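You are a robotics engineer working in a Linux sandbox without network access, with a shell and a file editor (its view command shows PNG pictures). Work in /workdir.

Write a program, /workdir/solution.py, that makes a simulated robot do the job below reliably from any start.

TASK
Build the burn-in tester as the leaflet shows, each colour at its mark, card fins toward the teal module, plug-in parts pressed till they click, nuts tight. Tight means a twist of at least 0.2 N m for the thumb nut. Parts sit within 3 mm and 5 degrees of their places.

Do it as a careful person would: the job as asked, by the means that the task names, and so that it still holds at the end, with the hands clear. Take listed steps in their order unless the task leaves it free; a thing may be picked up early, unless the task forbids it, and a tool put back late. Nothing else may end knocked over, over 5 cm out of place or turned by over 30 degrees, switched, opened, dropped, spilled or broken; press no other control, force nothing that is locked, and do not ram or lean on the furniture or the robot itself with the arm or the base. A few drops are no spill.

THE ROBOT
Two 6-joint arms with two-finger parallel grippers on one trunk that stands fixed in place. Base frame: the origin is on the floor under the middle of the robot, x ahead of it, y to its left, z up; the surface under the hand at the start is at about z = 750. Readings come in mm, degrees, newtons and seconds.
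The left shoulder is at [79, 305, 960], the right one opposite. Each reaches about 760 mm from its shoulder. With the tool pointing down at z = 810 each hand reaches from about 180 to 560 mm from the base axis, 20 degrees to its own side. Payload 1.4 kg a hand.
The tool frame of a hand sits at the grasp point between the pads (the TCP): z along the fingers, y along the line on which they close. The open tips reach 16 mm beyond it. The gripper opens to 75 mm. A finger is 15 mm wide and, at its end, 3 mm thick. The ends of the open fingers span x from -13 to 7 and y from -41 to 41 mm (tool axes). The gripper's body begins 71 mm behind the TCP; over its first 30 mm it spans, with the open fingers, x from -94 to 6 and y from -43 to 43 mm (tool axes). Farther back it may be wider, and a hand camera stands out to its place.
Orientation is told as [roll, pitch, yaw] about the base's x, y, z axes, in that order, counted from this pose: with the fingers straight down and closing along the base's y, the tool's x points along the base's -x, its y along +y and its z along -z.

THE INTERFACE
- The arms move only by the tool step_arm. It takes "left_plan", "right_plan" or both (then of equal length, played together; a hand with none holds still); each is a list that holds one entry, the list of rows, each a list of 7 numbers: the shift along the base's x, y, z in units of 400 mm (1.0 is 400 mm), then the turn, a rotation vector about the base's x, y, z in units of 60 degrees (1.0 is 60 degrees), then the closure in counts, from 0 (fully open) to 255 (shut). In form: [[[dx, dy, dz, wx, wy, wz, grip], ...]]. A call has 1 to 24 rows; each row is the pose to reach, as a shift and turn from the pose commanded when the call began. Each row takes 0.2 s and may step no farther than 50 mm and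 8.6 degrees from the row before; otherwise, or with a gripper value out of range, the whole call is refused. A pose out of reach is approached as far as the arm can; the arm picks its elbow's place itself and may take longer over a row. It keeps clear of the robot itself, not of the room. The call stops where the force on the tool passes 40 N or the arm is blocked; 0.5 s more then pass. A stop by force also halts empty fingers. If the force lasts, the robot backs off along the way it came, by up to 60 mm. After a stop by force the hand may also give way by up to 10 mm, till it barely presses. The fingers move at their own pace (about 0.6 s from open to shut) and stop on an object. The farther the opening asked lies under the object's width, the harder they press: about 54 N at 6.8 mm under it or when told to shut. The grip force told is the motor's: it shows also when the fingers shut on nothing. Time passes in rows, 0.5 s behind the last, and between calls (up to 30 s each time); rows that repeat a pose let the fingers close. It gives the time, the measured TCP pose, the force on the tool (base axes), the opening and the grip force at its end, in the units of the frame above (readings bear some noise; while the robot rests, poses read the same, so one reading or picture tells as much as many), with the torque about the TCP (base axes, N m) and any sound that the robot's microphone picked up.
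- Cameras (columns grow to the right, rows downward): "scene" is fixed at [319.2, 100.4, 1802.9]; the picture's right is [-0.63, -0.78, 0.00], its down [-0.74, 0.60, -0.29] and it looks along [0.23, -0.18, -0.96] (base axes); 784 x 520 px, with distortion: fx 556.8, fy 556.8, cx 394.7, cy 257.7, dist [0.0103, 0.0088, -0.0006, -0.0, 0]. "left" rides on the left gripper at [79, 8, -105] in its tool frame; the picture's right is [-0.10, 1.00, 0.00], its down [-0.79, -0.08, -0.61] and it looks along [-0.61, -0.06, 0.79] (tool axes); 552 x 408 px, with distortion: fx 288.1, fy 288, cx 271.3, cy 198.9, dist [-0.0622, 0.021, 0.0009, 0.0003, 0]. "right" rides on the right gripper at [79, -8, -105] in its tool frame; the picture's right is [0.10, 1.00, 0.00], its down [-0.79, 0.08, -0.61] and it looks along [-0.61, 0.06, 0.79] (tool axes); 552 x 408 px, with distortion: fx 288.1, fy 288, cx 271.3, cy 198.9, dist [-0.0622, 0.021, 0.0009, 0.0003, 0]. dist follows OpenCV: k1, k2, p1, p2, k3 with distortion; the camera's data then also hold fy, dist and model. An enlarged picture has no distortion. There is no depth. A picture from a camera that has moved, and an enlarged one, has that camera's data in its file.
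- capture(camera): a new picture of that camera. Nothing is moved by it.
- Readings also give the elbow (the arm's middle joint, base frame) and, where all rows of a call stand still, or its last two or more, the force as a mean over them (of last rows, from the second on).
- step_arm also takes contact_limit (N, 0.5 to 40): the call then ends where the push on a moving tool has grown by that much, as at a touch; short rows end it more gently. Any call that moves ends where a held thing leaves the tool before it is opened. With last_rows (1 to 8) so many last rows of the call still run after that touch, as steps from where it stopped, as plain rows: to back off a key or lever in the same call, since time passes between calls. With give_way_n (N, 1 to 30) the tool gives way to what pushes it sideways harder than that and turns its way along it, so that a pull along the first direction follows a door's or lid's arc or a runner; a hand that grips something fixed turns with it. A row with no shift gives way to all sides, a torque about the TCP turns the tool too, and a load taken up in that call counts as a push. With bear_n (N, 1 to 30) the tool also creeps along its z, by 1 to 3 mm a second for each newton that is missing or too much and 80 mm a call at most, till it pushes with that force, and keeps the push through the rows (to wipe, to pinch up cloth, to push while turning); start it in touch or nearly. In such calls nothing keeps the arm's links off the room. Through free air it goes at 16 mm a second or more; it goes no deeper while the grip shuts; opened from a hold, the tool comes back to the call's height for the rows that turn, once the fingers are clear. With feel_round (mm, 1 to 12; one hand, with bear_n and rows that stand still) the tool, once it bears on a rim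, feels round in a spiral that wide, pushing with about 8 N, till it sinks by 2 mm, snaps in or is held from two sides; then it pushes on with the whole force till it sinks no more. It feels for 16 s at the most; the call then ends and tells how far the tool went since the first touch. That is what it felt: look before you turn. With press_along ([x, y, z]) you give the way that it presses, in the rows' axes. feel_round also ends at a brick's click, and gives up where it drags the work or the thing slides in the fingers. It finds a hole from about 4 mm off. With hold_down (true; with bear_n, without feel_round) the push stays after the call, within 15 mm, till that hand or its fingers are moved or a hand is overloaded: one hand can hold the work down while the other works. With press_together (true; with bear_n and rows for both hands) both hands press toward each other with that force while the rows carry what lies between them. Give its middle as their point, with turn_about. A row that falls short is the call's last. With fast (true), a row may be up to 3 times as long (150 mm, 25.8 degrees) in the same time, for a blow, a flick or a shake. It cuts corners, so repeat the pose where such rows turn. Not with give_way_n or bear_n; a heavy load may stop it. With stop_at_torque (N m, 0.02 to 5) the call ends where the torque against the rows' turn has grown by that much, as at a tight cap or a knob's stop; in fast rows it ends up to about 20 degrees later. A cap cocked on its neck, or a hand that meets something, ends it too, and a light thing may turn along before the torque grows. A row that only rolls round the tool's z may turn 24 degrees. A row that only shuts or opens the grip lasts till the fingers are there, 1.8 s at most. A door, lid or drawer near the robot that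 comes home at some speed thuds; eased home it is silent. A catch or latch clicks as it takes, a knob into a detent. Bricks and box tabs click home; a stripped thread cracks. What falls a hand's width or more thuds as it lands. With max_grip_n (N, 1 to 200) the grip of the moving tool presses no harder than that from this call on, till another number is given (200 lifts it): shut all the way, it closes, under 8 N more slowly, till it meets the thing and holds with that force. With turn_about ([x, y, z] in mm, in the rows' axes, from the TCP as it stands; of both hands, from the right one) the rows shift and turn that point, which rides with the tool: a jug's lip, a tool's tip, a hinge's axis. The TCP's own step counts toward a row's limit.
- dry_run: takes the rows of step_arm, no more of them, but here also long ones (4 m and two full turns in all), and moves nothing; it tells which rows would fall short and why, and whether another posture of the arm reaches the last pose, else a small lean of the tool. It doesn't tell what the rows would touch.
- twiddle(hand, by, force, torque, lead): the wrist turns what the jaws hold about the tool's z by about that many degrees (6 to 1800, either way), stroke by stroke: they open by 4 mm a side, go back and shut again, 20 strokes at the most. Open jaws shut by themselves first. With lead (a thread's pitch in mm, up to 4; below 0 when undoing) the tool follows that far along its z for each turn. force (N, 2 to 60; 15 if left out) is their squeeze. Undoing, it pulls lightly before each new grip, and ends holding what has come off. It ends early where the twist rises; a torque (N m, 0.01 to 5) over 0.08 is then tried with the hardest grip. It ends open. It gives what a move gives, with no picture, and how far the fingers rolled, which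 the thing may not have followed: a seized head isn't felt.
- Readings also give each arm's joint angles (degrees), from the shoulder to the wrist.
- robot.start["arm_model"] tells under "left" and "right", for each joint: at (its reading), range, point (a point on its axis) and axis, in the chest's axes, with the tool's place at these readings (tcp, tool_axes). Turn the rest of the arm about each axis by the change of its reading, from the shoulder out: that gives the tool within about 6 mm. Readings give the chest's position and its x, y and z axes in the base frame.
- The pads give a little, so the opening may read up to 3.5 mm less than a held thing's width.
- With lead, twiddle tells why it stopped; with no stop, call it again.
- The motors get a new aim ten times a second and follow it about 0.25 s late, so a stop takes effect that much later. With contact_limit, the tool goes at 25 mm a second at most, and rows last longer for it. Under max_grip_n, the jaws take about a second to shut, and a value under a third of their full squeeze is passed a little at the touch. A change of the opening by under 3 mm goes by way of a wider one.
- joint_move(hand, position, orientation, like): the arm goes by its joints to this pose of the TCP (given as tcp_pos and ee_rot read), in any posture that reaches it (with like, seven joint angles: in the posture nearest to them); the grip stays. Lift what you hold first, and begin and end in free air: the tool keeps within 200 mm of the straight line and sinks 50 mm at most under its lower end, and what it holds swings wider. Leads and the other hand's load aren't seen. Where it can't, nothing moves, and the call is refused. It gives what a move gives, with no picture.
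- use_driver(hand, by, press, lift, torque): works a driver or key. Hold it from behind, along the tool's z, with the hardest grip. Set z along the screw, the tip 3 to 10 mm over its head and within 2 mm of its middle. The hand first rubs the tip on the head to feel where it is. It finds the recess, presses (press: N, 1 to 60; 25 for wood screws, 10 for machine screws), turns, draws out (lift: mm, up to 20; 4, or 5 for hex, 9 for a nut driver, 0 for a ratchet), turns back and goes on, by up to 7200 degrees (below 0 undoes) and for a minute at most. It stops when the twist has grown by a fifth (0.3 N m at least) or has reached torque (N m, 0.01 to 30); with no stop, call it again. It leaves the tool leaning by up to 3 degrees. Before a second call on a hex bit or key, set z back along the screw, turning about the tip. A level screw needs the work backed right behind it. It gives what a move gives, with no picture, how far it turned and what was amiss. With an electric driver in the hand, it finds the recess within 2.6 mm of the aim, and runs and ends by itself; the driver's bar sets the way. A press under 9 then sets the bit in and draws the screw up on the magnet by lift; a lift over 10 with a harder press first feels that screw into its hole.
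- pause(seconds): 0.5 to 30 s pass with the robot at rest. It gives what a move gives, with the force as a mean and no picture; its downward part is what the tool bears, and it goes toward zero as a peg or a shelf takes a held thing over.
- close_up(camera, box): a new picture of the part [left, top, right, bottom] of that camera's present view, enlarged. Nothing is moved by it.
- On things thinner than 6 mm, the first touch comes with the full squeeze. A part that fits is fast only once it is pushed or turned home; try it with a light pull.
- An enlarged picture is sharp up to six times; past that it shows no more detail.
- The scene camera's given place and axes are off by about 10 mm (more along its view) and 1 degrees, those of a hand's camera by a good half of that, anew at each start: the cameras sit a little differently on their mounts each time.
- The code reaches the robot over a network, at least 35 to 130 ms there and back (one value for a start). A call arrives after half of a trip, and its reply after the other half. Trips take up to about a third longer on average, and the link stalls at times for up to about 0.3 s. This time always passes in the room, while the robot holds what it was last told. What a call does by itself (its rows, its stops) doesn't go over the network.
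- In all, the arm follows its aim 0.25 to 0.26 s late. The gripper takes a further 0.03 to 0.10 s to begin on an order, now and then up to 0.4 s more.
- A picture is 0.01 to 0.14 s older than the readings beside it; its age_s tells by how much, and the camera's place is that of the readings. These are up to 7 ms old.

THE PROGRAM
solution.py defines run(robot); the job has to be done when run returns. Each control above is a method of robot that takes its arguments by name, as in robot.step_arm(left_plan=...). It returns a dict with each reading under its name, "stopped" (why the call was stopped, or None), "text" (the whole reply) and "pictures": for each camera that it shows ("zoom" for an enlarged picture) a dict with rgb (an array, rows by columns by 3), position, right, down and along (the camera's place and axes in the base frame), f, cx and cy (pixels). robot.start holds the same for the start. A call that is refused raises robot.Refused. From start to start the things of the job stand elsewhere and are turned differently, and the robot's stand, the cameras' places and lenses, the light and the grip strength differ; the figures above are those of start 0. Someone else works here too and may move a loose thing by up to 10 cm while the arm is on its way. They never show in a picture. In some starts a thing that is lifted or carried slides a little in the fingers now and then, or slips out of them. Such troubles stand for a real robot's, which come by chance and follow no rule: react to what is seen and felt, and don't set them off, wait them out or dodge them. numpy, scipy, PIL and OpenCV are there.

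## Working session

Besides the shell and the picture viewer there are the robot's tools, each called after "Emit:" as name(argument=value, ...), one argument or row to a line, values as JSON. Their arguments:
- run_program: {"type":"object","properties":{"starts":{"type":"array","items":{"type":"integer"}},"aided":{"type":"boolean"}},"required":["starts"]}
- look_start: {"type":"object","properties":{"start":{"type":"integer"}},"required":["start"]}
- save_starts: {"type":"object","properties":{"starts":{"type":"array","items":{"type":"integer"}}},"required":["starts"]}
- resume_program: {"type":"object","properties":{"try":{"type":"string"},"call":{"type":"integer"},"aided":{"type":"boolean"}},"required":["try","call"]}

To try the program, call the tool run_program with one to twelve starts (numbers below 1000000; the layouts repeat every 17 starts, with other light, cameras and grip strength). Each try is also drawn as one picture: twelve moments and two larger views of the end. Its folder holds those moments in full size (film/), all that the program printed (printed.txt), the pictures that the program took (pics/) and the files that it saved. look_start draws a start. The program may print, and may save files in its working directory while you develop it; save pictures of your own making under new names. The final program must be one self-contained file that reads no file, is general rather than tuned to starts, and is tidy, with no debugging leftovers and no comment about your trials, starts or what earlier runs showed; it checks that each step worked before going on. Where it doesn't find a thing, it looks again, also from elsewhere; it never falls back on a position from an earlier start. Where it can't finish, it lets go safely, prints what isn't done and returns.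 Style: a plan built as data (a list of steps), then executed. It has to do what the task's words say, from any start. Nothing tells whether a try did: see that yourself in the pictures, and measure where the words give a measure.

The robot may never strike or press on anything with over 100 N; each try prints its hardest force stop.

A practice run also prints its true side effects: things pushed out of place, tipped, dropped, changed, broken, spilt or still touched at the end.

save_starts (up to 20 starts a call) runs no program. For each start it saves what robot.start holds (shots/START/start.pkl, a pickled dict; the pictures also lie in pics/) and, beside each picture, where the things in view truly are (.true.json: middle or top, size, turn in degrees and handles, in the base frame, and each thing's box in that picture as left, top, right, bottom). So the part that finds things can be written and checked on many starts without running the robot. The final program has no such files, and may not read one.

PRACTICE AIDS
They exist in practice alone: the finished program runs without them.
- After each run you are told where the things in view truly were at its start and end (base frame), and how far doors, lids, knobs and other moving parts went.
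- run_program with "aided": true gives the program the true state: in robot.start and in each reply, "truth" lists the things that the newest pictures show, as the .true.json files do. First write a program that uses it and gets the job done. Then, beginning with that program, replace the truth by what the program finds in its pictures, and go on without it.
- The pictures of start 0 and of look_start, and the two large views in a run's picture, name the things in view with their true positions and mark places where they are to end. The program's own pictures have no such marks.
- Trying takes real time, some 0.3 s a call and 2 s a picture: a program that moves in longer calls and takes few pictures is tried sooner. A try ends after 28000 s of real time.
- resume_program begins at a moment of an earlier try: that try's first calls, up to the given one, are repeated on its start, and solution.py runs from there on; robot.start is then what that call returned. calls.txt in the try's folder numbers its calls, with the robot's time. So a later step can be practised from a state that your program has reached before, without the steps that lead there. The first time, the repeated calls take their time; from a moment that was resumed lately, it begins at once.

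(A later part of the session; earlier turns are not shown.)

```bash
cd /workdir; cat src/a_geom.py src/b_track.py
```

```text
"""Builds the burn-in tester with two arms, a scene camera and two hand cameras.

Lengths are in mm, angles in degrees, poses are 4 x 4 matrices.
"""
import cv2
import numpy as np
from scipy.spatial.transform import Rotation

cv2.setNumThreads(1)

# ---------------------------------------------------------------- poses

TABLE = 750.0
X, Y, Z = np.eye(3)
DOWN = np.diag([-1.0, 1.0, -1.0])
CUBE = np.mgrid[-1:2:2, -1:2:2, -1:2:2].reshape(3, -1).T


def rot(vector):
    return cv2.Rodrigues(np.radians(np.asarray(vector, float)))[0]


def rotvec(matrix):
    return np.degrees(Rotation.from_matrix(matrix[:3, :3]).as_rotvec())


def pose(place=(0, 0, 0), turn=None):
    out = np.eye(4)
    out[:3, 3] = place
    if turn is not None:
        out[:3, :3] = turn
    return out


def flat(x, y, yaw=0.0, z=TABLE):
    return pose((x, y, z), rot(Z * yaw))


def inv(p):
    return pose(-p[:3, :3].T @ p[:3, 3], p[:3, :3].T)


def apply(p, points):
    return np.asarray(points, float) @ p[:3, :3].T + p[:3, 3]


def shifted(p, shift):
    return pose(p[:3, 3] + shift, p[:3, :3])


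def nudged(p, twist):
    """The pose after a shift and a turn about its own origin, both in the outer axes."""
    return pose(p[:3, 3] + twist[:3], rot(twist[3:]) @ p[:3, :3])


def between(a, b):
    """The twist that nudges a into b."""
    return np.r_[b[:3, 3] - a[:3, 3], rotvec(b[:3, :3] @ a[:3, :3].T)]


def yaw_of(p):
    return np.degrees(np.arctan2(p[1, 0] - p[0, 1], p[0, 0] + p[1, 1]))


def lean_of(p):
    return np.degrees(np.arccos(np.clip(p[2, 2], -1, 1)))


def wrap(angle, period=360.0):
    return (angle + period / 2) % period - period / 2


def norm(v):
    return float(np.linalg.norm(v))


def lever(axes, point):
    """The twist about a point that unit shifts along and turns about the axes of a pose make."""
    out = np.kron(np.eye(2), axes[:3, :3])
    out[:3, 3:] = np.radians(np.cross(axes[:3, :3].T, point - axes[:3, 3])).T
    return out


def scatter(spread, place=None, axes=None):
    """The covariance of a pose that is uncertain by spread along and about its own or the given axes."""
    root = np.diag(np.maximum(spread, 0.01))
    if place is not None:
        root = lever(place if axes is None else axes, place[:3, 3]) @ root
    return root @ root.T


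def aim(yaw, tilt):
    """Tool axes with a level closing line and the fingers tilted away from the hand camera."""
    return rot(Z * yaw) @ rot(-Y * tilt) @ DOWN


# ---------------------------------------------------------------- shapes and edge fitting

COLOURS = {
    'wood': (222, 190, 145), 'pcb': (35, 120, 70), 'black': (42, 42, 46), 'navy': (45, 72, 120),
    'steel': (170, 175, 182), 'post': (105, 130, 115), 'gold': (225, 215, 150), 'brass': (140, 110, 35),
    'teal': (45, 155, 145), 'grey': (125, 125, 135), 'blue': (45, 75, 190), 'purple': (135, 60, 175),
    'red': (210, 55, 65), 'yellow': (225, 195, 45), 'green': (55, 175, 85), 'white': (225, 228, 228),
    'orange': (228, 125, 50), 'finger': (50, 50, 52), 'card': (45, 45, 40), 'hole': (30, 28, 25)}
PAINTS = list(COLOURS)
PALETTE = np.array(list(COLOURS.values()), np.float32)


def box(paint, x, y, z):
    return paint, -1, (x[0], y[0], z[0]), (x[1], y[1], z[1])


def block(paint, x, y, length, width, z):
    return box(paint, (x - length / 2, x + length / 2), (y - width / 2, y + width / 2), z)


def rod(paint, axis, middle, radius, span):
    lo, hi = np.array(middle, float) - radius, np.array(middle, float) + radius
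    lo[axis], hi[axis] = span
    return paint, axis, lo, hi


def frame(paint, x, y, length, width, wall, z):
    """Four walls round a pocket; length and width are the outer ones."""
    return ([block(paint, x + s * (length - wall) / 2, y, wall, width, z) for s in (-1, 1)]
            + [block(paint, x, y + s * (width - wall) / 2, length - 2 * wall, wall, z) for s in (-1, 1)])


class Shape:
    """A rigid thing made of boxes and rods along its axes, with points spread over their edges."""

    def __init__(self, solids, spacing=2.0):
        self.paint = np.array([PAINTS.index(s[0]) for s in solids])
        self.axis = np.array([s[1] for s in solids])
        self.lo = np.array([s[2] for s in solids], np.float32)
        self.hi = np.array([s[3] for s in solids], np.float32)
        self.low, self.high = self.lo.min(0), self.hi.max(0)
        self.middle = (self.low + self.high) / 2.0
        self.corners = np.array([[(self.low, self.high)[i >> k & 1][k] for k in range(3)] for i in range(8)])
        self.spacing = spacing
        edges = [e for i in range(len(solids)) for e in self._edges(i)]
        self.points, self.ways, self.owner = self._stack(edges)

    @staticmethod
    def _stack(edges):
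        return (np.concatenate([p for p, _, _ in edges]),
                np.concatenate([np.broadcast_to(w, p.shape) for p, w, _ in edges]),
                np.concatenate([np.full(len(p), i) for p, _, i in edges]))

    def _line(self, i, k, point):
        length = self.hi[i, k] - self.lo[i, k]
        count = int(length / self.spacing + 0.3)
        points = np.tile(np.asarray(point, float), (count, 1))
        points[:, k] = self.lo[i, k] + length * (np.arange(count) + 1) / (count + 1)
        return points, np.eye(3)[k], i

    def _edges(self, i):
        lo, hi, k = self.lo[i], self.hi[i], self.axis[i]
        thin = hi - lo < 0.3
        if k < 0:
            for k in range(3):
                a, b = (k + 1) % 3, (k + 2) % 3
                for u in (hi[a], lo[a])[:2 - thin[a]]:
                    for v in (hi[b], lo[b])[:2 - thin[b]]:
                        yield self._line(i, k, u * np.eye(3)[a] + v * np.eye(3)[b])
            return
        a, b = np.eye(3)[(k + 1) % 3], np.eye(3)[(k + 2) % 3]
        radius = (hi - lo) @ a / 2
        count = max(8, int(2 * np.pi * radius / self.spacing))
        angle = np.arange(count)[:, None] * 2 * np.pi / count
        for end in (hi[k], lo[k])[:2 - thin[k]]:
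            points = (lo + hi) / 2 + radius * (np.cos(angle) * a + np.sin(angle) * b)
            points[:, k] = end
            yield points, np.cos(angle) * b - np.sin(angle) * a, i

    def outline(self, eye):
        """The fixed edge points together with the rods' silhouettes as seen from eye."""
        edges = []
        for i in np.nonzero(self.axis >= 0)[0]:
            k = self.axis[i]
            middle = (self.lo[i] + self.hi[i]) / 2
            side = np.cross(np.eye(3)[k], eye - middle)
            side *= (self.hi[i] - self.lo[i])[(k + 1) % 3] / 2 / max(norm(side), 1e-6)
            edges += [self._line(i, k, middle + side), self._line(i, k, middle - side)]
        if not edges:
            return self.points, self.ways, self.owner
        return tuple(np.concatenate(p) for p in zip((self.points, self.ways, self.owner), self._stack(edges)))

    def edges(self, view, place, others):
        return Edges(view, self, place, others)

    def cast(self, eye, rays):
        """Distance, solid and face (0 to 2: normal axis, 3: round) that each ray meets first."""
        eye, rays = eye.astype(np.float32), rays.astype(np.float32)
        slope = 1 / np.where(np.abs(rays) < 1e-7, np.float32(1e-7), rays)
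        a, b = (self.low - eye) * slope, (self.high - eye) * slope
        near = np.nonzero(np.minimum(a, b).max(1) <= np.maximum(a, b).min(1))[0]
        depth = np.full(len(rays), np.inf, np.float32)
        solid, face = np.zeros((2, len(rays)), int)
        if not len(near):
            return depth, solid, face
        rays, slope = rays[near], slope[near]
        a = (self.lo - eye).T[:, None, :] * slope.T[:, :, None]
        b = (self.hi - eye).T[:, None, :] * slope.T[:, :, None]
        enters, leave = np.minimum(a, b), np.maximum(a, b).min(0)
        enter = enters.max(0)
        for i in np.nonzero(self.axis >= 0)[0]:
            across = [(self.axis[i] + 1) % 3, (self.axis[i] + 2) % 3]
            radius = (self.hi[i] - self.lo[i])[across[0]] / 2
            off, way = (eye - (self.lo[i] + self.hi[i]) / 2)[across], rays[:, across]
            square = (way * way).sum(1) + 1e-9
            mid = -(way @ off) / square
            room = (radius ** 2 - ((off + way * mid[:, None]) ** 2).sum(1)) / square
            half = np.sqrt(np.maximum(room, 0))
            enter[:, i] = np.where(room > 0, np.maximum(enter[:, i], mid - half), np.inf)
            leave[:, i] = np.minimum(leave[:, i], mid + half)
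        enter[(enter > leave) | (enter < 0)] = np.inf
        first, rows = enter.argmin(1), np.arange(len(near))
        planes = enters[:, rows, first]
        depth[near], solid[near] = enter[rows, first], first
        face[near] = np.where(depth[near] > planes.max(0) + 1e-3, 3, planes.argmax(0))
        return depth, solid, face


class View:
    """A picture without distortion and the pose of its camera (x right, y down, z along)."""

    def __init__(self, picture):
        image = np.asarray(picture['rgb'])
        self.f, self.centre = float(picture['f']), np.array([picture['cx'], picture['cy']], float)
        if picture.get('dist') is not None:
            cx, cy = self.centre
            seen = np.array([[self.f, 0, cx], [0, picture.get('fy', self.f), cy], [0, 0, 1]])
            ideal = np.array([[self.f, 0, cx], [0, self.f, cy], [0, 0, 1]])
            maps = cv2.initUndistortRectifyMap(seen, np.asarray(picture['dist'], float), None, ideal,
                                               image.shape[1::-1], cv2.CV_32FC1)
            image = cv2.remap(image, *maps, cv2.INTER_CUBIC, borderMode=cv2.BORDER_REPLICATE)
        self.rgb = image
        self.size = np.array(image.shape[1::-1])
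        self.smooth = cv2.GaussianBlur(image.astype(np.float32), (0, 0), 0.7)
        u, _, v = np.linalg.svd(np.array([picture['right'], picture['down'], picture['along']], float).T)
        self.pose = pose(picture['position'], u @ v)
        self.blind = np.zeros(image.shape[:2], np.uint8)

    def project(self, points):
        local = apply(inv(self.pose), points)
        return local[..., :2] / np.maximum(local[..., 2:], 1.0) * self.f + self.centre

    def rays(self, pixels):
        rays = np.c_[(np.reshape(pixels, (-1, 2)) - self.centre) / self.f, np.ones(np.size(pixels) // 2)]
        return rays / np.linalg.norm(rays, axis=1)[:, None] @ self.pose[:3, :3].T

    def on_plane(self, pixels, z):
        rays = self.rays(pixels)
        return self.pose[:3, 3] + rays * ((z - self.pose[2, 3]) / rays[:, 2])[:, None]

    def sees(self, pixels, margin=3):
        inside = np.all((pixels > margin) & (pixels < self.size - 1 - margin), axis=-1)
        u, v = np.moveaxis(np.clip(pixels, 0, self.size - 1).astype(int), -1, 0)
        return inside & (self.blind[v, u] == 0)

    def sample(self, pixels):
        pixels = pixels.astype(np.float32)
        return cv2.remap(self.smooth, pixels[..., 0], pixels[..., 1], cv2.INTER_LINEAR,
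                         borderMode=cv2.BORDER_REPLICATE)

    def trace(self, pixels, bodies):
        """Distance, body (-1: the table), solid and shade (paint * 4 + face) behind each pixel."""
        rays = self.rays(pixels)
        depth = np.full(len(rays), 1e5)
        body, solid, shade = np.full(len(rays), -1), np.zeros(len(rays), int), np.full(len(rays), 2)
        for k, (shape, place) in enumerate(bodies):
            back = inv(place)
            d, s, f = shape.cast(apply(back, self.pose[:3, 3]), rays @ back[:3, :3].T)
            hit = d < depth
            depth[hit], body[hit], solid[hit], shade[hit] = d[hit], k, s[hit], (shape.paint[s] * 4 + f)[hit]
        return depth, body, solid, shade


class Edges:
    """The edges of a placed shape that one view shows, with the colour step expected across each."""

    def __init__(self, view, shape, place, others=(), limit=900):
        self.view = view
        points, ways, owner = shape.outline(apply(inv(place), view.pose[:3, 3]))
        keep = np.nonzero(view.sees(view.project(apply(place, points)), 6))[0]
        if len(keep) > 3 * limit:
            keep = np.sort(np.random.default_rng(0).choice(keep, 3 * limit, replace=False))
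        self.index, self.points, self.ways, owner = keep, points[keep], ways[keep], owner[keep]
        self.count = 0
        if not len(keep):
            return
        pixels, normals = self.locate(place)
        distance = np.linalg.norm(apply(place, self.points) - view.pose[:3, 3], axis=1)
        sides = np.concatenate([pixels - 1.2 * normals, pixels + 1.2 * normals])
        depth, body, solid, shade = (a.reshape(2, -1) for a in view.trace(sides, [(shape, place), *others]))
        slack = 0.6 + 5 * distance / view.f
        mine = (body == 0) & (solid == owner) & (np.abs(depth - distance) < slack)
        painted = shade[0] // 4 != shade[1] // 4
        good = mine.any(0) & (depth > distance - slack).all(0) & (shade[0] != shade[1])
        self.index, self.points, self.ways = keep[good], self.points[good], self.ways[good]
        self.shade, self.painted, self.count = shade[:, good], painted[good], int(good.sum())
        self.step = PALETTE[self.shade[1] // 4] - PALETTE[self.shade[0] // 4]

    def locate(self, place):
        pixels = self.view.project(apply(place, self.points))
        along = self.view.project(apply(place, self.points + 0.1 * self.ways)) - pixels
        along /= np.linalg.norm(along, axis=1)[:, None] + 1e-9
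        return pixels, along[:, ::-1] * (1, -1)

    def learn_colours(self, place):
        """Replaces the nominal colour steps by those that the picture shows beside the edges."""
        pixels, normals = self.locate(place)
        seen = self.view.sample(np.array([pixels - 2 * normals, pixels + 2 * normals]))
        pair = self.shade.min(0) * 1000 + self.shade.max(0)
        sign = np.where(self.shade[0] < self.shade[1], 1, -1)[:, None]
        for key in np.unique(pair):
            rows = pair == key
            if rows.sum() >= 4:
                step = np.median(((seen[1] - seen[0]) * sign)[rows], axis=0) * sign[rows]
                self.step[rows] = 0.25 * self.step[rows] + 0.75 * step

    def response(self, place, reach):
        """How well the expected step shows at each whole-pixel offset along each edge's normal."""
        pixels, normals = self.locate(place)
        offsets = np.arange(-reach - 2, reach + 3)
        line = pixels[:, None] + offsets[:, None] * normals[:, None]
        aside = normals[:, None, ::-1] * (1.3, -1.3)
        profile = sum(self.view.sample(line + k * aside) for k in (-1, 0, 1)) / 3
        change = profile[:, 2:] - profile[:, :-2]
        way = self.step / (np.linalg.norm(self.step, axis=1)[:, None] + 1e-3)
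        forward = np.einsum('nsc,nc->ns', change, way)
        astray = np.linalg.norm(change - forward[..., None] * way[:, None], axis=2)
        return pixels, normals, forward - 0.3 * astray

    def measure(self, place, reach):
        """Offset in pixels from each edge to its match, and the match's weight."""
        pixels, normals, score = self.response(place, reach)
        inner = score[:, 1:-1]
        peaks = (inner >= score[:, :-2]) & (inner >= score[:, 2:])
        offsets = np.arange(-reach, reach + 1)
        best = (np.sqrt(np.maximum(inner, 0)) * peaks * np.exp(-0.6 * (offsets / reach) ** 2)).argmax(1)
        rows = np.arange(self.count)
        a, b, c = score[rows, best], score[rows, best + 1], score[rows, best + 2]
        offset = offsets[best] + np.clip(0.5 * (a - c) / np.minimum(a - 2 * b + c, -1e-3), -0.6, 0.6)
        weight = np.clip((b - 4) / 25, 0, 1) * peaks[rows, best] * np.where(self.painted, 1, 0.4)
        return pixels, normals, offset, weight

    def slopes(self, place, normals):
        """Pixels along the normals for each mm and degree of a nudge of the shape."""
        view = self.view
        world = apply(place, self.points)
        local = apply(inv(view.pose), world)
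        push = np.c_[normals, -(normals * local[:, :2]).sum(1) / local[:, 2]] * (view.f / local[:, 2:])
        push = push @ view.pose[:3, :3].T
        return np.c_[push, np.radians(np.cross(world - place[:3, 3], push))]

    def best_shift(self, place, reach):
        """The shift in the picture, up to reach pixels, under which the edges match best."""
        _, normals, score = self.response(place, int(1.42 * reach) + 1)
        score = np.clip(score, 0, 45)[self.painted][::1 + self.count // 400]
        normals = normals[self.painted][::1 + self.count // 400]
        grid = np.mgrid[-reach:reach + 1, -reach:reach + 1].reshape(2, -1).T
        column = np.rint(normals @ grid.T).astype(int) + score.shape[1] // 2
        total = np.take_along_axis(score, column, 1).sum(0) * (1 - 0.12 * (grid ** 2).sum(1) / reach ** 2)
        return grid[total.argmax()]


class Fit:
    """A fitted pose, the share of the edges that matched, their number and the pose's information."""

    def __init__(self, place, share=0.0, count=0, information=None):
        self.pose, self.share, self.count, self.information = place, share, count, information


def fit_shape(views, shape, guess, covariance, others=(), search=0, reaches=(6, 4, 3, 2), start=None):
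    """Fits a shape to its edges in the views, held to the guess by its covariance."""
    prior = np.linalg.inv(covariance)
    place = guess if start is None else start
    if search:
        edges = shape.edges(views[0], place, others)
        if edges.count < 8 or edges.painted.sum() < 6:
            return Fit(guess)
        shift = edges.best_shift(place, int(search))
        normals = edges.locate(place)[1]
        slopes = edges.slopes(place, normals) * np.sqrt(20 / edges.count)
        wanted = normals @ shift * np.sqrt(20 / edges.count)
        place = nudged(place, np.linalg.solve(slopes.T @ slopes + prior, slopes.T @ wanted))
    for turn, reach in enumerate(reaches):
        if turn in (0, len(reaches) - 2):
            found = [e for e in (shape.edges(v, place, others) for v in views) if e.count]
            if sum(e.count for e in found) < 8:
                return Fit(guess)
            for edges in found if turn else ():
                edges.learn_colours(place)
        matches = [e.measure(place, reach) for e in found]
        slopes = np.concatenate([e.slopes(place, m[1]) for e, m in zip(found, matches)])
        offset, weight = (np.concatenate([m[k] for m in matches]) for k in (2, 3))
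        gone, twist = between(guess, place), np.zeros(6)
        for scale in np.geomspace(reach, max(0.6, reach / 5), 5):
            trust = weight / (1 + ((offset - slopes @ twist) / scale) ** 2) ** 1.5
            information = slopes.T @ (slopes * trust[:, None]) / (1 + trust.sum() / 150)
            pull = slopes.T @ (offset * trust) / (1 + trust.sum() / 150)
            twist = np.linalg.solve(information + prior, pull - prior @ gone)
        place = nudged(place, twist)
    painted = np.concatenate([e.painted & (np.linalg.norm(e.step, axis=1) > 20) for e in found])
    matched = (np.abs(offset - slopes @ twist) < 1.3) & (weight > 0.15) & painted
    return Fit(place, matched.sum() / max(painted.sum(), 1), int(matched.sum()), information)



def search_shape(views, shape, guess, covariance, others=(), good=0.7, tries=12):
    """Fits a shape from starts scattered round the guess until one matches well."""
    rng, spread = np.random.default_rng(len(shape.points)), np.sqrt(np.diag(covariance))
    scale = views[0].f / norm(apply(guess, shape.middle) - views[0].pose[:3, 3])
    blur = scale * (spread[:3].max() + np.radians(spread[3:].max()) * norm(shape.high - shape.low) / 4)
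    reaches = [r for r in (12, 9, 6, 4, 3, 2) if r < max(5, 2.5 * blur)]
    best = Fit(guess)
    for turn in range(tries):
        start = nudged(guess, rng.multivariate_normal(np.zeros(6), covariance) * (turn > 1))
        search = min(70, (2.5 if turn != 1 else 6) * blur + 2) if turn or blur > 3 else 0
        fit = fit_shape(views, shape, guess, 4 * covariance, others, search, reaches, start)
        best = max(best, fit, key=lambda f: f.share * min(1, f.count / 40))
        if best.share > good:
            break
    return fit_shape(views, shape, guess, 4 * covariance, others, 0, (3, 2, 2), best.pose) if best.count else best
```

```bash
cd /workdir; cat src/c_models.py src/d_kin.py src/e_hand.py
```

```text
# ---------------------------------------------------------------- the kit

PCB, POST_TOP, STUD_TOP = 13.6, 79.6, 99.0
ROW = 26.0 * np.arange(2, -3, -1)
POSTS = ((12.0, 79.0), (12.0, -79.0))
CARD_PAINTS = ('red', 'yellow', 'green', 'white', 'orange')
FUSE_PAINTS = ('purple', 'orange', 'orange', 'purple', 'orange')
MODULE_PAINTS = ('grey', 'teal')


def chassis_shape(cards=CARD_PAINTS, fuses=FUSE_PAINTS, modules=MODULE_PAINTS):
    """Origin on the table under the middle, x toward the fan sockets; the marks run from +y to -y."""
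    film = (PCB, PCB + 0.05)
    solids = [block('steel', 0, 0, 177, 258, (4, 13)), block('pcb', 0, 0, 172.6, 252, (13, PCB))]
    solids += [box('navy', x, (-64, 64), (PCB, 46.75)) for x in ((-24.7, -21.7), (46.3, 49.3))]
    for side, (x, y), mark in zip((1, -1), POSTS, modules):
        solids += [rod('gold', 2, (end, side * 122, 0), 2.5, film) for end in (-82, 82)]
        solids += frame('black', 58, side * 106, 19, 25, 1.8, (PCB, 19.3))
        solids += frame('black', -45, side * 106, 45, 25, 2, (PCB, 19.1))
        solids += frame('navy', 71, side * 36, 22.2, 66.8, 2.7, (PCB, 29.5))
        solids += [rod('post', 2, (x, y, 0), 5.5, (PCB, POST_TOP)), rod('steel', 2, (x, y, 0), 2.8, (POST_TOP, STUD_TOP)),
                   block(mark, -74.5, side * 106, 6, 24, film)]
    for tooth in zip([*(ROW + 1.5), -64], [64, *(ROW - 1.5)]):
        solids += [box('navy', x, tooth, (PCB, 48.3)) for x in ((-21.7, -18), (42.3, 46.3))]
    for y, card, fuse in zip(ROW, cards, fuses):
        solids += frame('black', 12, y, 53.3, 6.5, 2.2, (PCB, 20.7)) + frame('black', -57.7, y, 8.2, 22.1, 2.6, (PCB, 21.2))
        solids += [rod(card, 0, (0, y, 34.5), 6, (-24.75, -24.7)), block(fuse, -65.5, y, 6, 16, film)]
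    return Shape(solids)


def module_shape(paint):
    return Shape([block(paint, 0, 0, 52, 29.9, (5.5, 25.5)), block('black', 0, 0, 40, 20, (0, 5.5))], 1.5)


def relay_shape():
    return Shape([block('blue', 0, 0, 21, 27.9, (5.5, 33.5)), block('black', 0, 0, 14.2, 20.2, (0, 5.5))], 1.2)


def fan_shape():
    return Shape([block('black', 0, 0, 15, 60, (0, 60))], 1.5)


def card_shape(paint):
    """The fins stand out toward -y."""
    return Shape([block(paint, 0, 0, 47.6, 11.7, (52.7, 64)), block('card', 0, 0, 66, 1.6, (7.5, 53.3)),
                  block('card', 0, 0, 48, 1.6, (0, 7.5)), box('grey', (-13, 13), (-7, -0.8), (20, 43.4))], 1.5)


def fuse_shape(paint):
    return Shape([block(paint, 0, 0, 5.1, 18.8, (7.2, 19))] + [block('steel', 0, y, 0.8, 5.2, (0, 7.2)) for y in (-4.7, 4.7)], 0.8)


def bar_shape():
    return Shape([block('steel', 0, 0, 22, 180, (0, 9))] + [rod('hole', 2, (0, y, 0), 3.4, (9, 9.05)) for _, y in POSTS], 1.5)


def nut_shape():
    return Shape([rod('brass', 2, (0, 0, 0), 12.8, (4, 14)), rod('brass', 2, (0, 0, 0), 7, (0, 4)),
                  rod('hole', 2, (0, 0, 0), 3.2, (14, 14.05))], 1.0)


def rack_shape():
    return Shape([block('black', 0, 0, 80, 170, (0, 4))]
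                 + [s for k in range(-2, 3) for s in frame('black', 0, 32 * k, 73.4, 9, 3, (4, 20))])


def fan_tray_shape():
    return Shape([block('black', 0, 0, 44, 176, (0, 4))] + [s for y in (-48, 48) for s in frame('black', 0, y, 22, 67, 2.7, (4, 15))])


def fuse_strip_shape():
    return Shape([block('black', 0, 0, 30, 180, (0, 3.7))] + [block('black', 0, 36 * k, 8.6, 23, (3.7, 11.2)) for k in range(-2, 3)], 1.5)


def bar_rest_shape():
    return Shape([block('black', 0, 0, 36, 130, (0, 4))] + [block('black', 0, y, 28, 6, (4, 12)) for y in (-50, 50)])


class Thing:
    """A rigid thing and where it is believed to be."""

    def __init__(self, name, shape, place):
        self.name, self.shape, self.pose = name, shape, place

    @property
    def body(self):
        return self.shape, self.pose

    def corners(self):
        return apply(self.pose, self.shape.corners)

# ---------------------------------------------------------------- kinematics

JOINTS = [0, 1, 3, 4, 5, 6]


class Chain:
    """Forward and closed-form inverse kinematics of one arm."""

    def __init__(self, model, chest):
        self.at = np.array(model['at'])[JOINTS]
        self.range = np.array(model['range'])[JOINTS]
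        self.points = np.array(model['point'])[JOINTS] + chest
        self.axes = np.array(model['axis'])[JOINTS]
        self.axes /= np.linalg.norm(self.axes, axis=1)[:, None]
        u, _, v = np.linalg.svd(np.array(model['tool_axes']).T)
        self.tool = pose(np.array(model['tcp']) + chest, u @ v)
        tool, points, axes = self.forward([0, 0, 90, 0, 90, 0])
        self.base, self.shoulder = points[0, :2], np.array([points[1, 0] - points[0, 0], points[1, 2]])
        self.upper = points[2, 2] - points[1, 2]
        forearm = (points[3] - points[2])[[0, 2]]
        self.lower, self.kink = norm(forearm), np.degrees(np.arctan2(forearm[1], forearm[0]))
        self.wrist = points[4, 0] - points[3, 0]
        self.wrist_in_tool = apply(inv(tool), (points[4, 0], points[3, 1], points[3, 2]))
        self.signs = np.sign([axes[0, 2], axes[4, 2], axes[5, 0]])

    def forward(self, angles):
        """The tool's pose, and a point on and the direction of each joint's axis."""
        turn, shift = np.eye(3), np.zeros(3)
        points, axes = np.zeros((2, 6, 3))
        for i in range(6):
            points[i], axes[i] = turn @ self.points[i] + shift, turn @ self.axes[i]
            turn = turn @ rot(self.axes[i] * (angles[i] - self.at[i]))
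            shift = points[i] - turn @ self.points[i]
        return pose(shift, turn) @ self.tool, points, axes

    def wrist_angles(self, tool):
        """Heading of the arm's plane, and the tool's pitch, swing and roll relative to it."""
        centre = apply(tool, self.wrist_in_tool)
        heading = np.degrees(np.arctan2(centre[1] - self.base[1], centre[0] - self.base[0]))
        local = rot(-Z * heading) @ tool[:3, :3]
        pitch = np.degrees(np.arctan2(-local[2, 2], local[0, 2]))
        swing = np.degrees(np.arcsin(np.clip(local[1, 2], -1, 1)))
        rest = rot(-Z * swing) @ rot(-Y * pitch) @ local
        return heading, pitch, swing, np.degrees(np.arctan2(rest[2, 1], rest[1, 1]))

    def polar(self, tool):
        """Radius, bearing and height of the TCP about the shoulder, then the wrist's angles."""
        dx, dy = tool[:2, 3] - self.base
        return np.array([np.hypot(dx, dy), np.arctan2(dy, dx), tool[2, 3], *self.wrist_angles(tool)])

    def from_polar(self, values):
        radius, bearing, height, heading, pitch, swing, roll = values
        turn = rot(Z * heading) @ rot(Y * pitch) @ rot(Z * swing) @ rot(X * roll) @ rot(Y * 90)
        return pose((*(self.base + radius * np.array([np.cos(bearing), np.sin(bearing)])), height), turn)

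    def margin(self, angles):
        return 4 * min((angles - self.range[:, 0]).min(), (self.range[:, 1] - angles).min())

    def inverse(self, tool):
        """Joint angles, and the room left (mm of stretch or of joint travel; negative: unreachable)."""
        centre = apply(tool, self.wrist_in_tool)
        heading, pitch, swing, roll = self.wrist_angles(tool)
        out = norm(centre[:2] - self.base) - self.shoulder[0] - self.wrist * np.cos(np.radians(pitch))
        up = centre[2] - self.shoulder[1] + self.wrist * np.sin(np.radians(pitch))
        span = np.hypot(out, up)
        bend = np.arccos(np.clip((span ** 2 - self.upper ** 2 - self.lower ** 2) / (2 * self.upper * self.lower), -1, 1))
        lift = np.degrees(np.arctan2(out, up) - np.arctan2(self.lower * np.sin(bend), self.upper + self.lower * np.cos(bend)))
        elbow = np.degrees(bend) + self.kink
        angles = np.array([heading * self.signs[0], lift, elbow, pitch - lift - elbow + 90,
                           90 + swing * self.signs[1], roll * self.signs[2]])
        return angles, min(self.upper + self.lower - span, self.margin(angles))

    def jacobian(self, angles, point=None):
        """Twist of the tool (at point) for one degree of each joint."""
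        tool, points, axes = self.forward(angles)
        point = tool[:3, 3] if point is None else point
        return np.r_[np.radians(np.cross(axes, point - points)).T, axes.T]



# ---------------------------------------------------------------- the gripper

OPEN = 75.0
TIP = 16.0
FINGER = np.array([(16, -4, 2.5), (3, -15.5, 5.2), (-8, -22.5, 7.3), (-45, -46, 22.7), (-72, -62, 34)])  # z, far x, thickness
FINGER_OUTLINE = (((6, 3.46, 13.5), (6, 7.08, -5.9), 24, 1), ((6, 8.08, -10.9), (6, 22.66, -45), 14, 1),
                  ((6, 0.7, 15.8), (6, 1.5, 15.8), 6, 1), ((-4.74, 0, 15), (-15.5, 0, 2.77), 14, -1),
                  ((-17.5, 0, 0.27), (-32.8, 0, -25), 10, -1))


def finger_sections(gap, side, heights):
    """Corners of one finger's cross-sections, in the tool's frame."""
    far, thick = (np.interp(heights, FINGER[::-1, 0], FINGER[::-1, k]) for k in (1, 2))
    return np.array([[(x, side * (gap / 2 + y), z) for x in (a, 6) for y in (0, t)] for z, a, t in zip(heights, far, thick)])


def gripper_outlines(gap):
    """Convex pieces of the gripper that the hand camera sees."""
    pieces = [np.array([(x, y, z) for x in (-94, 7) for y in (-gap / 2 - 36, gap / 2 + 36) for z in (-62, -100)])]
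    for side in (1, -1):
        sections = finger_sections(gap, side, FINGER[:, 0])
        pieces += [sections[k:k + 2].reshape(-1, 3) for k in range(len(sections) - 1)]
    return pieces


def gripper_points(gap, camera):
    """Points over the fingers, the body, the wrist and the hand camera, in the tool's frame."""
    points = []
    for side in (1, -1):
        for a, b, c, d in finger_sections(gap, side, np.r_[16:-10:-4, -14:-72:-7]):
            count = int((c[0] - a[0]) / 5) + 2
            points += [np.linspace(a, c, count), np.linspace(b, d, count), [(c + d) / 2]]
    wide = max(43, gap / 2 + 34)
    points.append(np.mgrid[-94:6:11j, -wide:wide:13j, -71:-101:3j].reshape(3, -1).T)
    ring = 38 * np.array([(np.cos(a), np.sin(a), 0) for a in np.arange(16) * np.pi / 8])
    points += [ring + (-44, 0, z) for z in (-120, -150, -180, -210, -250)]
    lens = camera[:3, 3] - 10 * camera[:3, 2]
    points += [apply(camera, np.mgrid[-13:13:4j, -13:13:4j, -24:2:4j].reshape(3, -1).T), np.linspace(lens, (-10, 0, -125), 12)]
    return np.concatenate(points)


def clearance(points, bodies):
    """The least distance from the points to the table and the bodies; negative inside them."""
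    least = points[:, 2].min() - TABLE
    for shape, place in bodies:
        local = apply(inv(place), points)
        near = local[np.all((local > shape.low - 25) & (local < shape.high + 25), axis=1)][:, None]
        if len(near):
            outside = np.maximum(shape.lo - near, near - shape.hi)
            least = min(least, (np.linalg.norm(np.maximum(outside, 0), axis=2) + np.minimum(outside.max(2), 0)).min())
    return float(least)


class FingerEdges(Edges):
    """The dark fingers' outline against what lies behind them."""

    def __init__(self, view, place):
        points, ways = [], []
        for side in (1, -1):
            for a, b, count, sense in FINGER_OUTLINE[:5 if view.gap > 60 else 3]:
                a, b = (np.add(p, (0, view.gap / 2, 0)) * (1, side, 1) for p in (a, b))
                points.append(np.linspace(a, b, count))
                ways.append(np.tile((b - a) / norm(b - a) * side * sense, (count, 1)))
        points, ways = np.concatenate(points), np.concatenate(ways)
        keep = view.sees(view.project(apply(place, points)), 6)
        self.view, self.points, self.ways, self.count = view, points[keep], ways[keep], int(keep.sum())
        self.painted, self.step = np.ones(self.count, bool), np.full((self.count, 3), 100.0)

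    def learn_colours(self, place):
        """The fingers are darker than nearly everything, so the nominal step stays."""


class Fingers:
    @staticmethod
    def edges(view, place, others):
        return FingerEdges(view, place)
```

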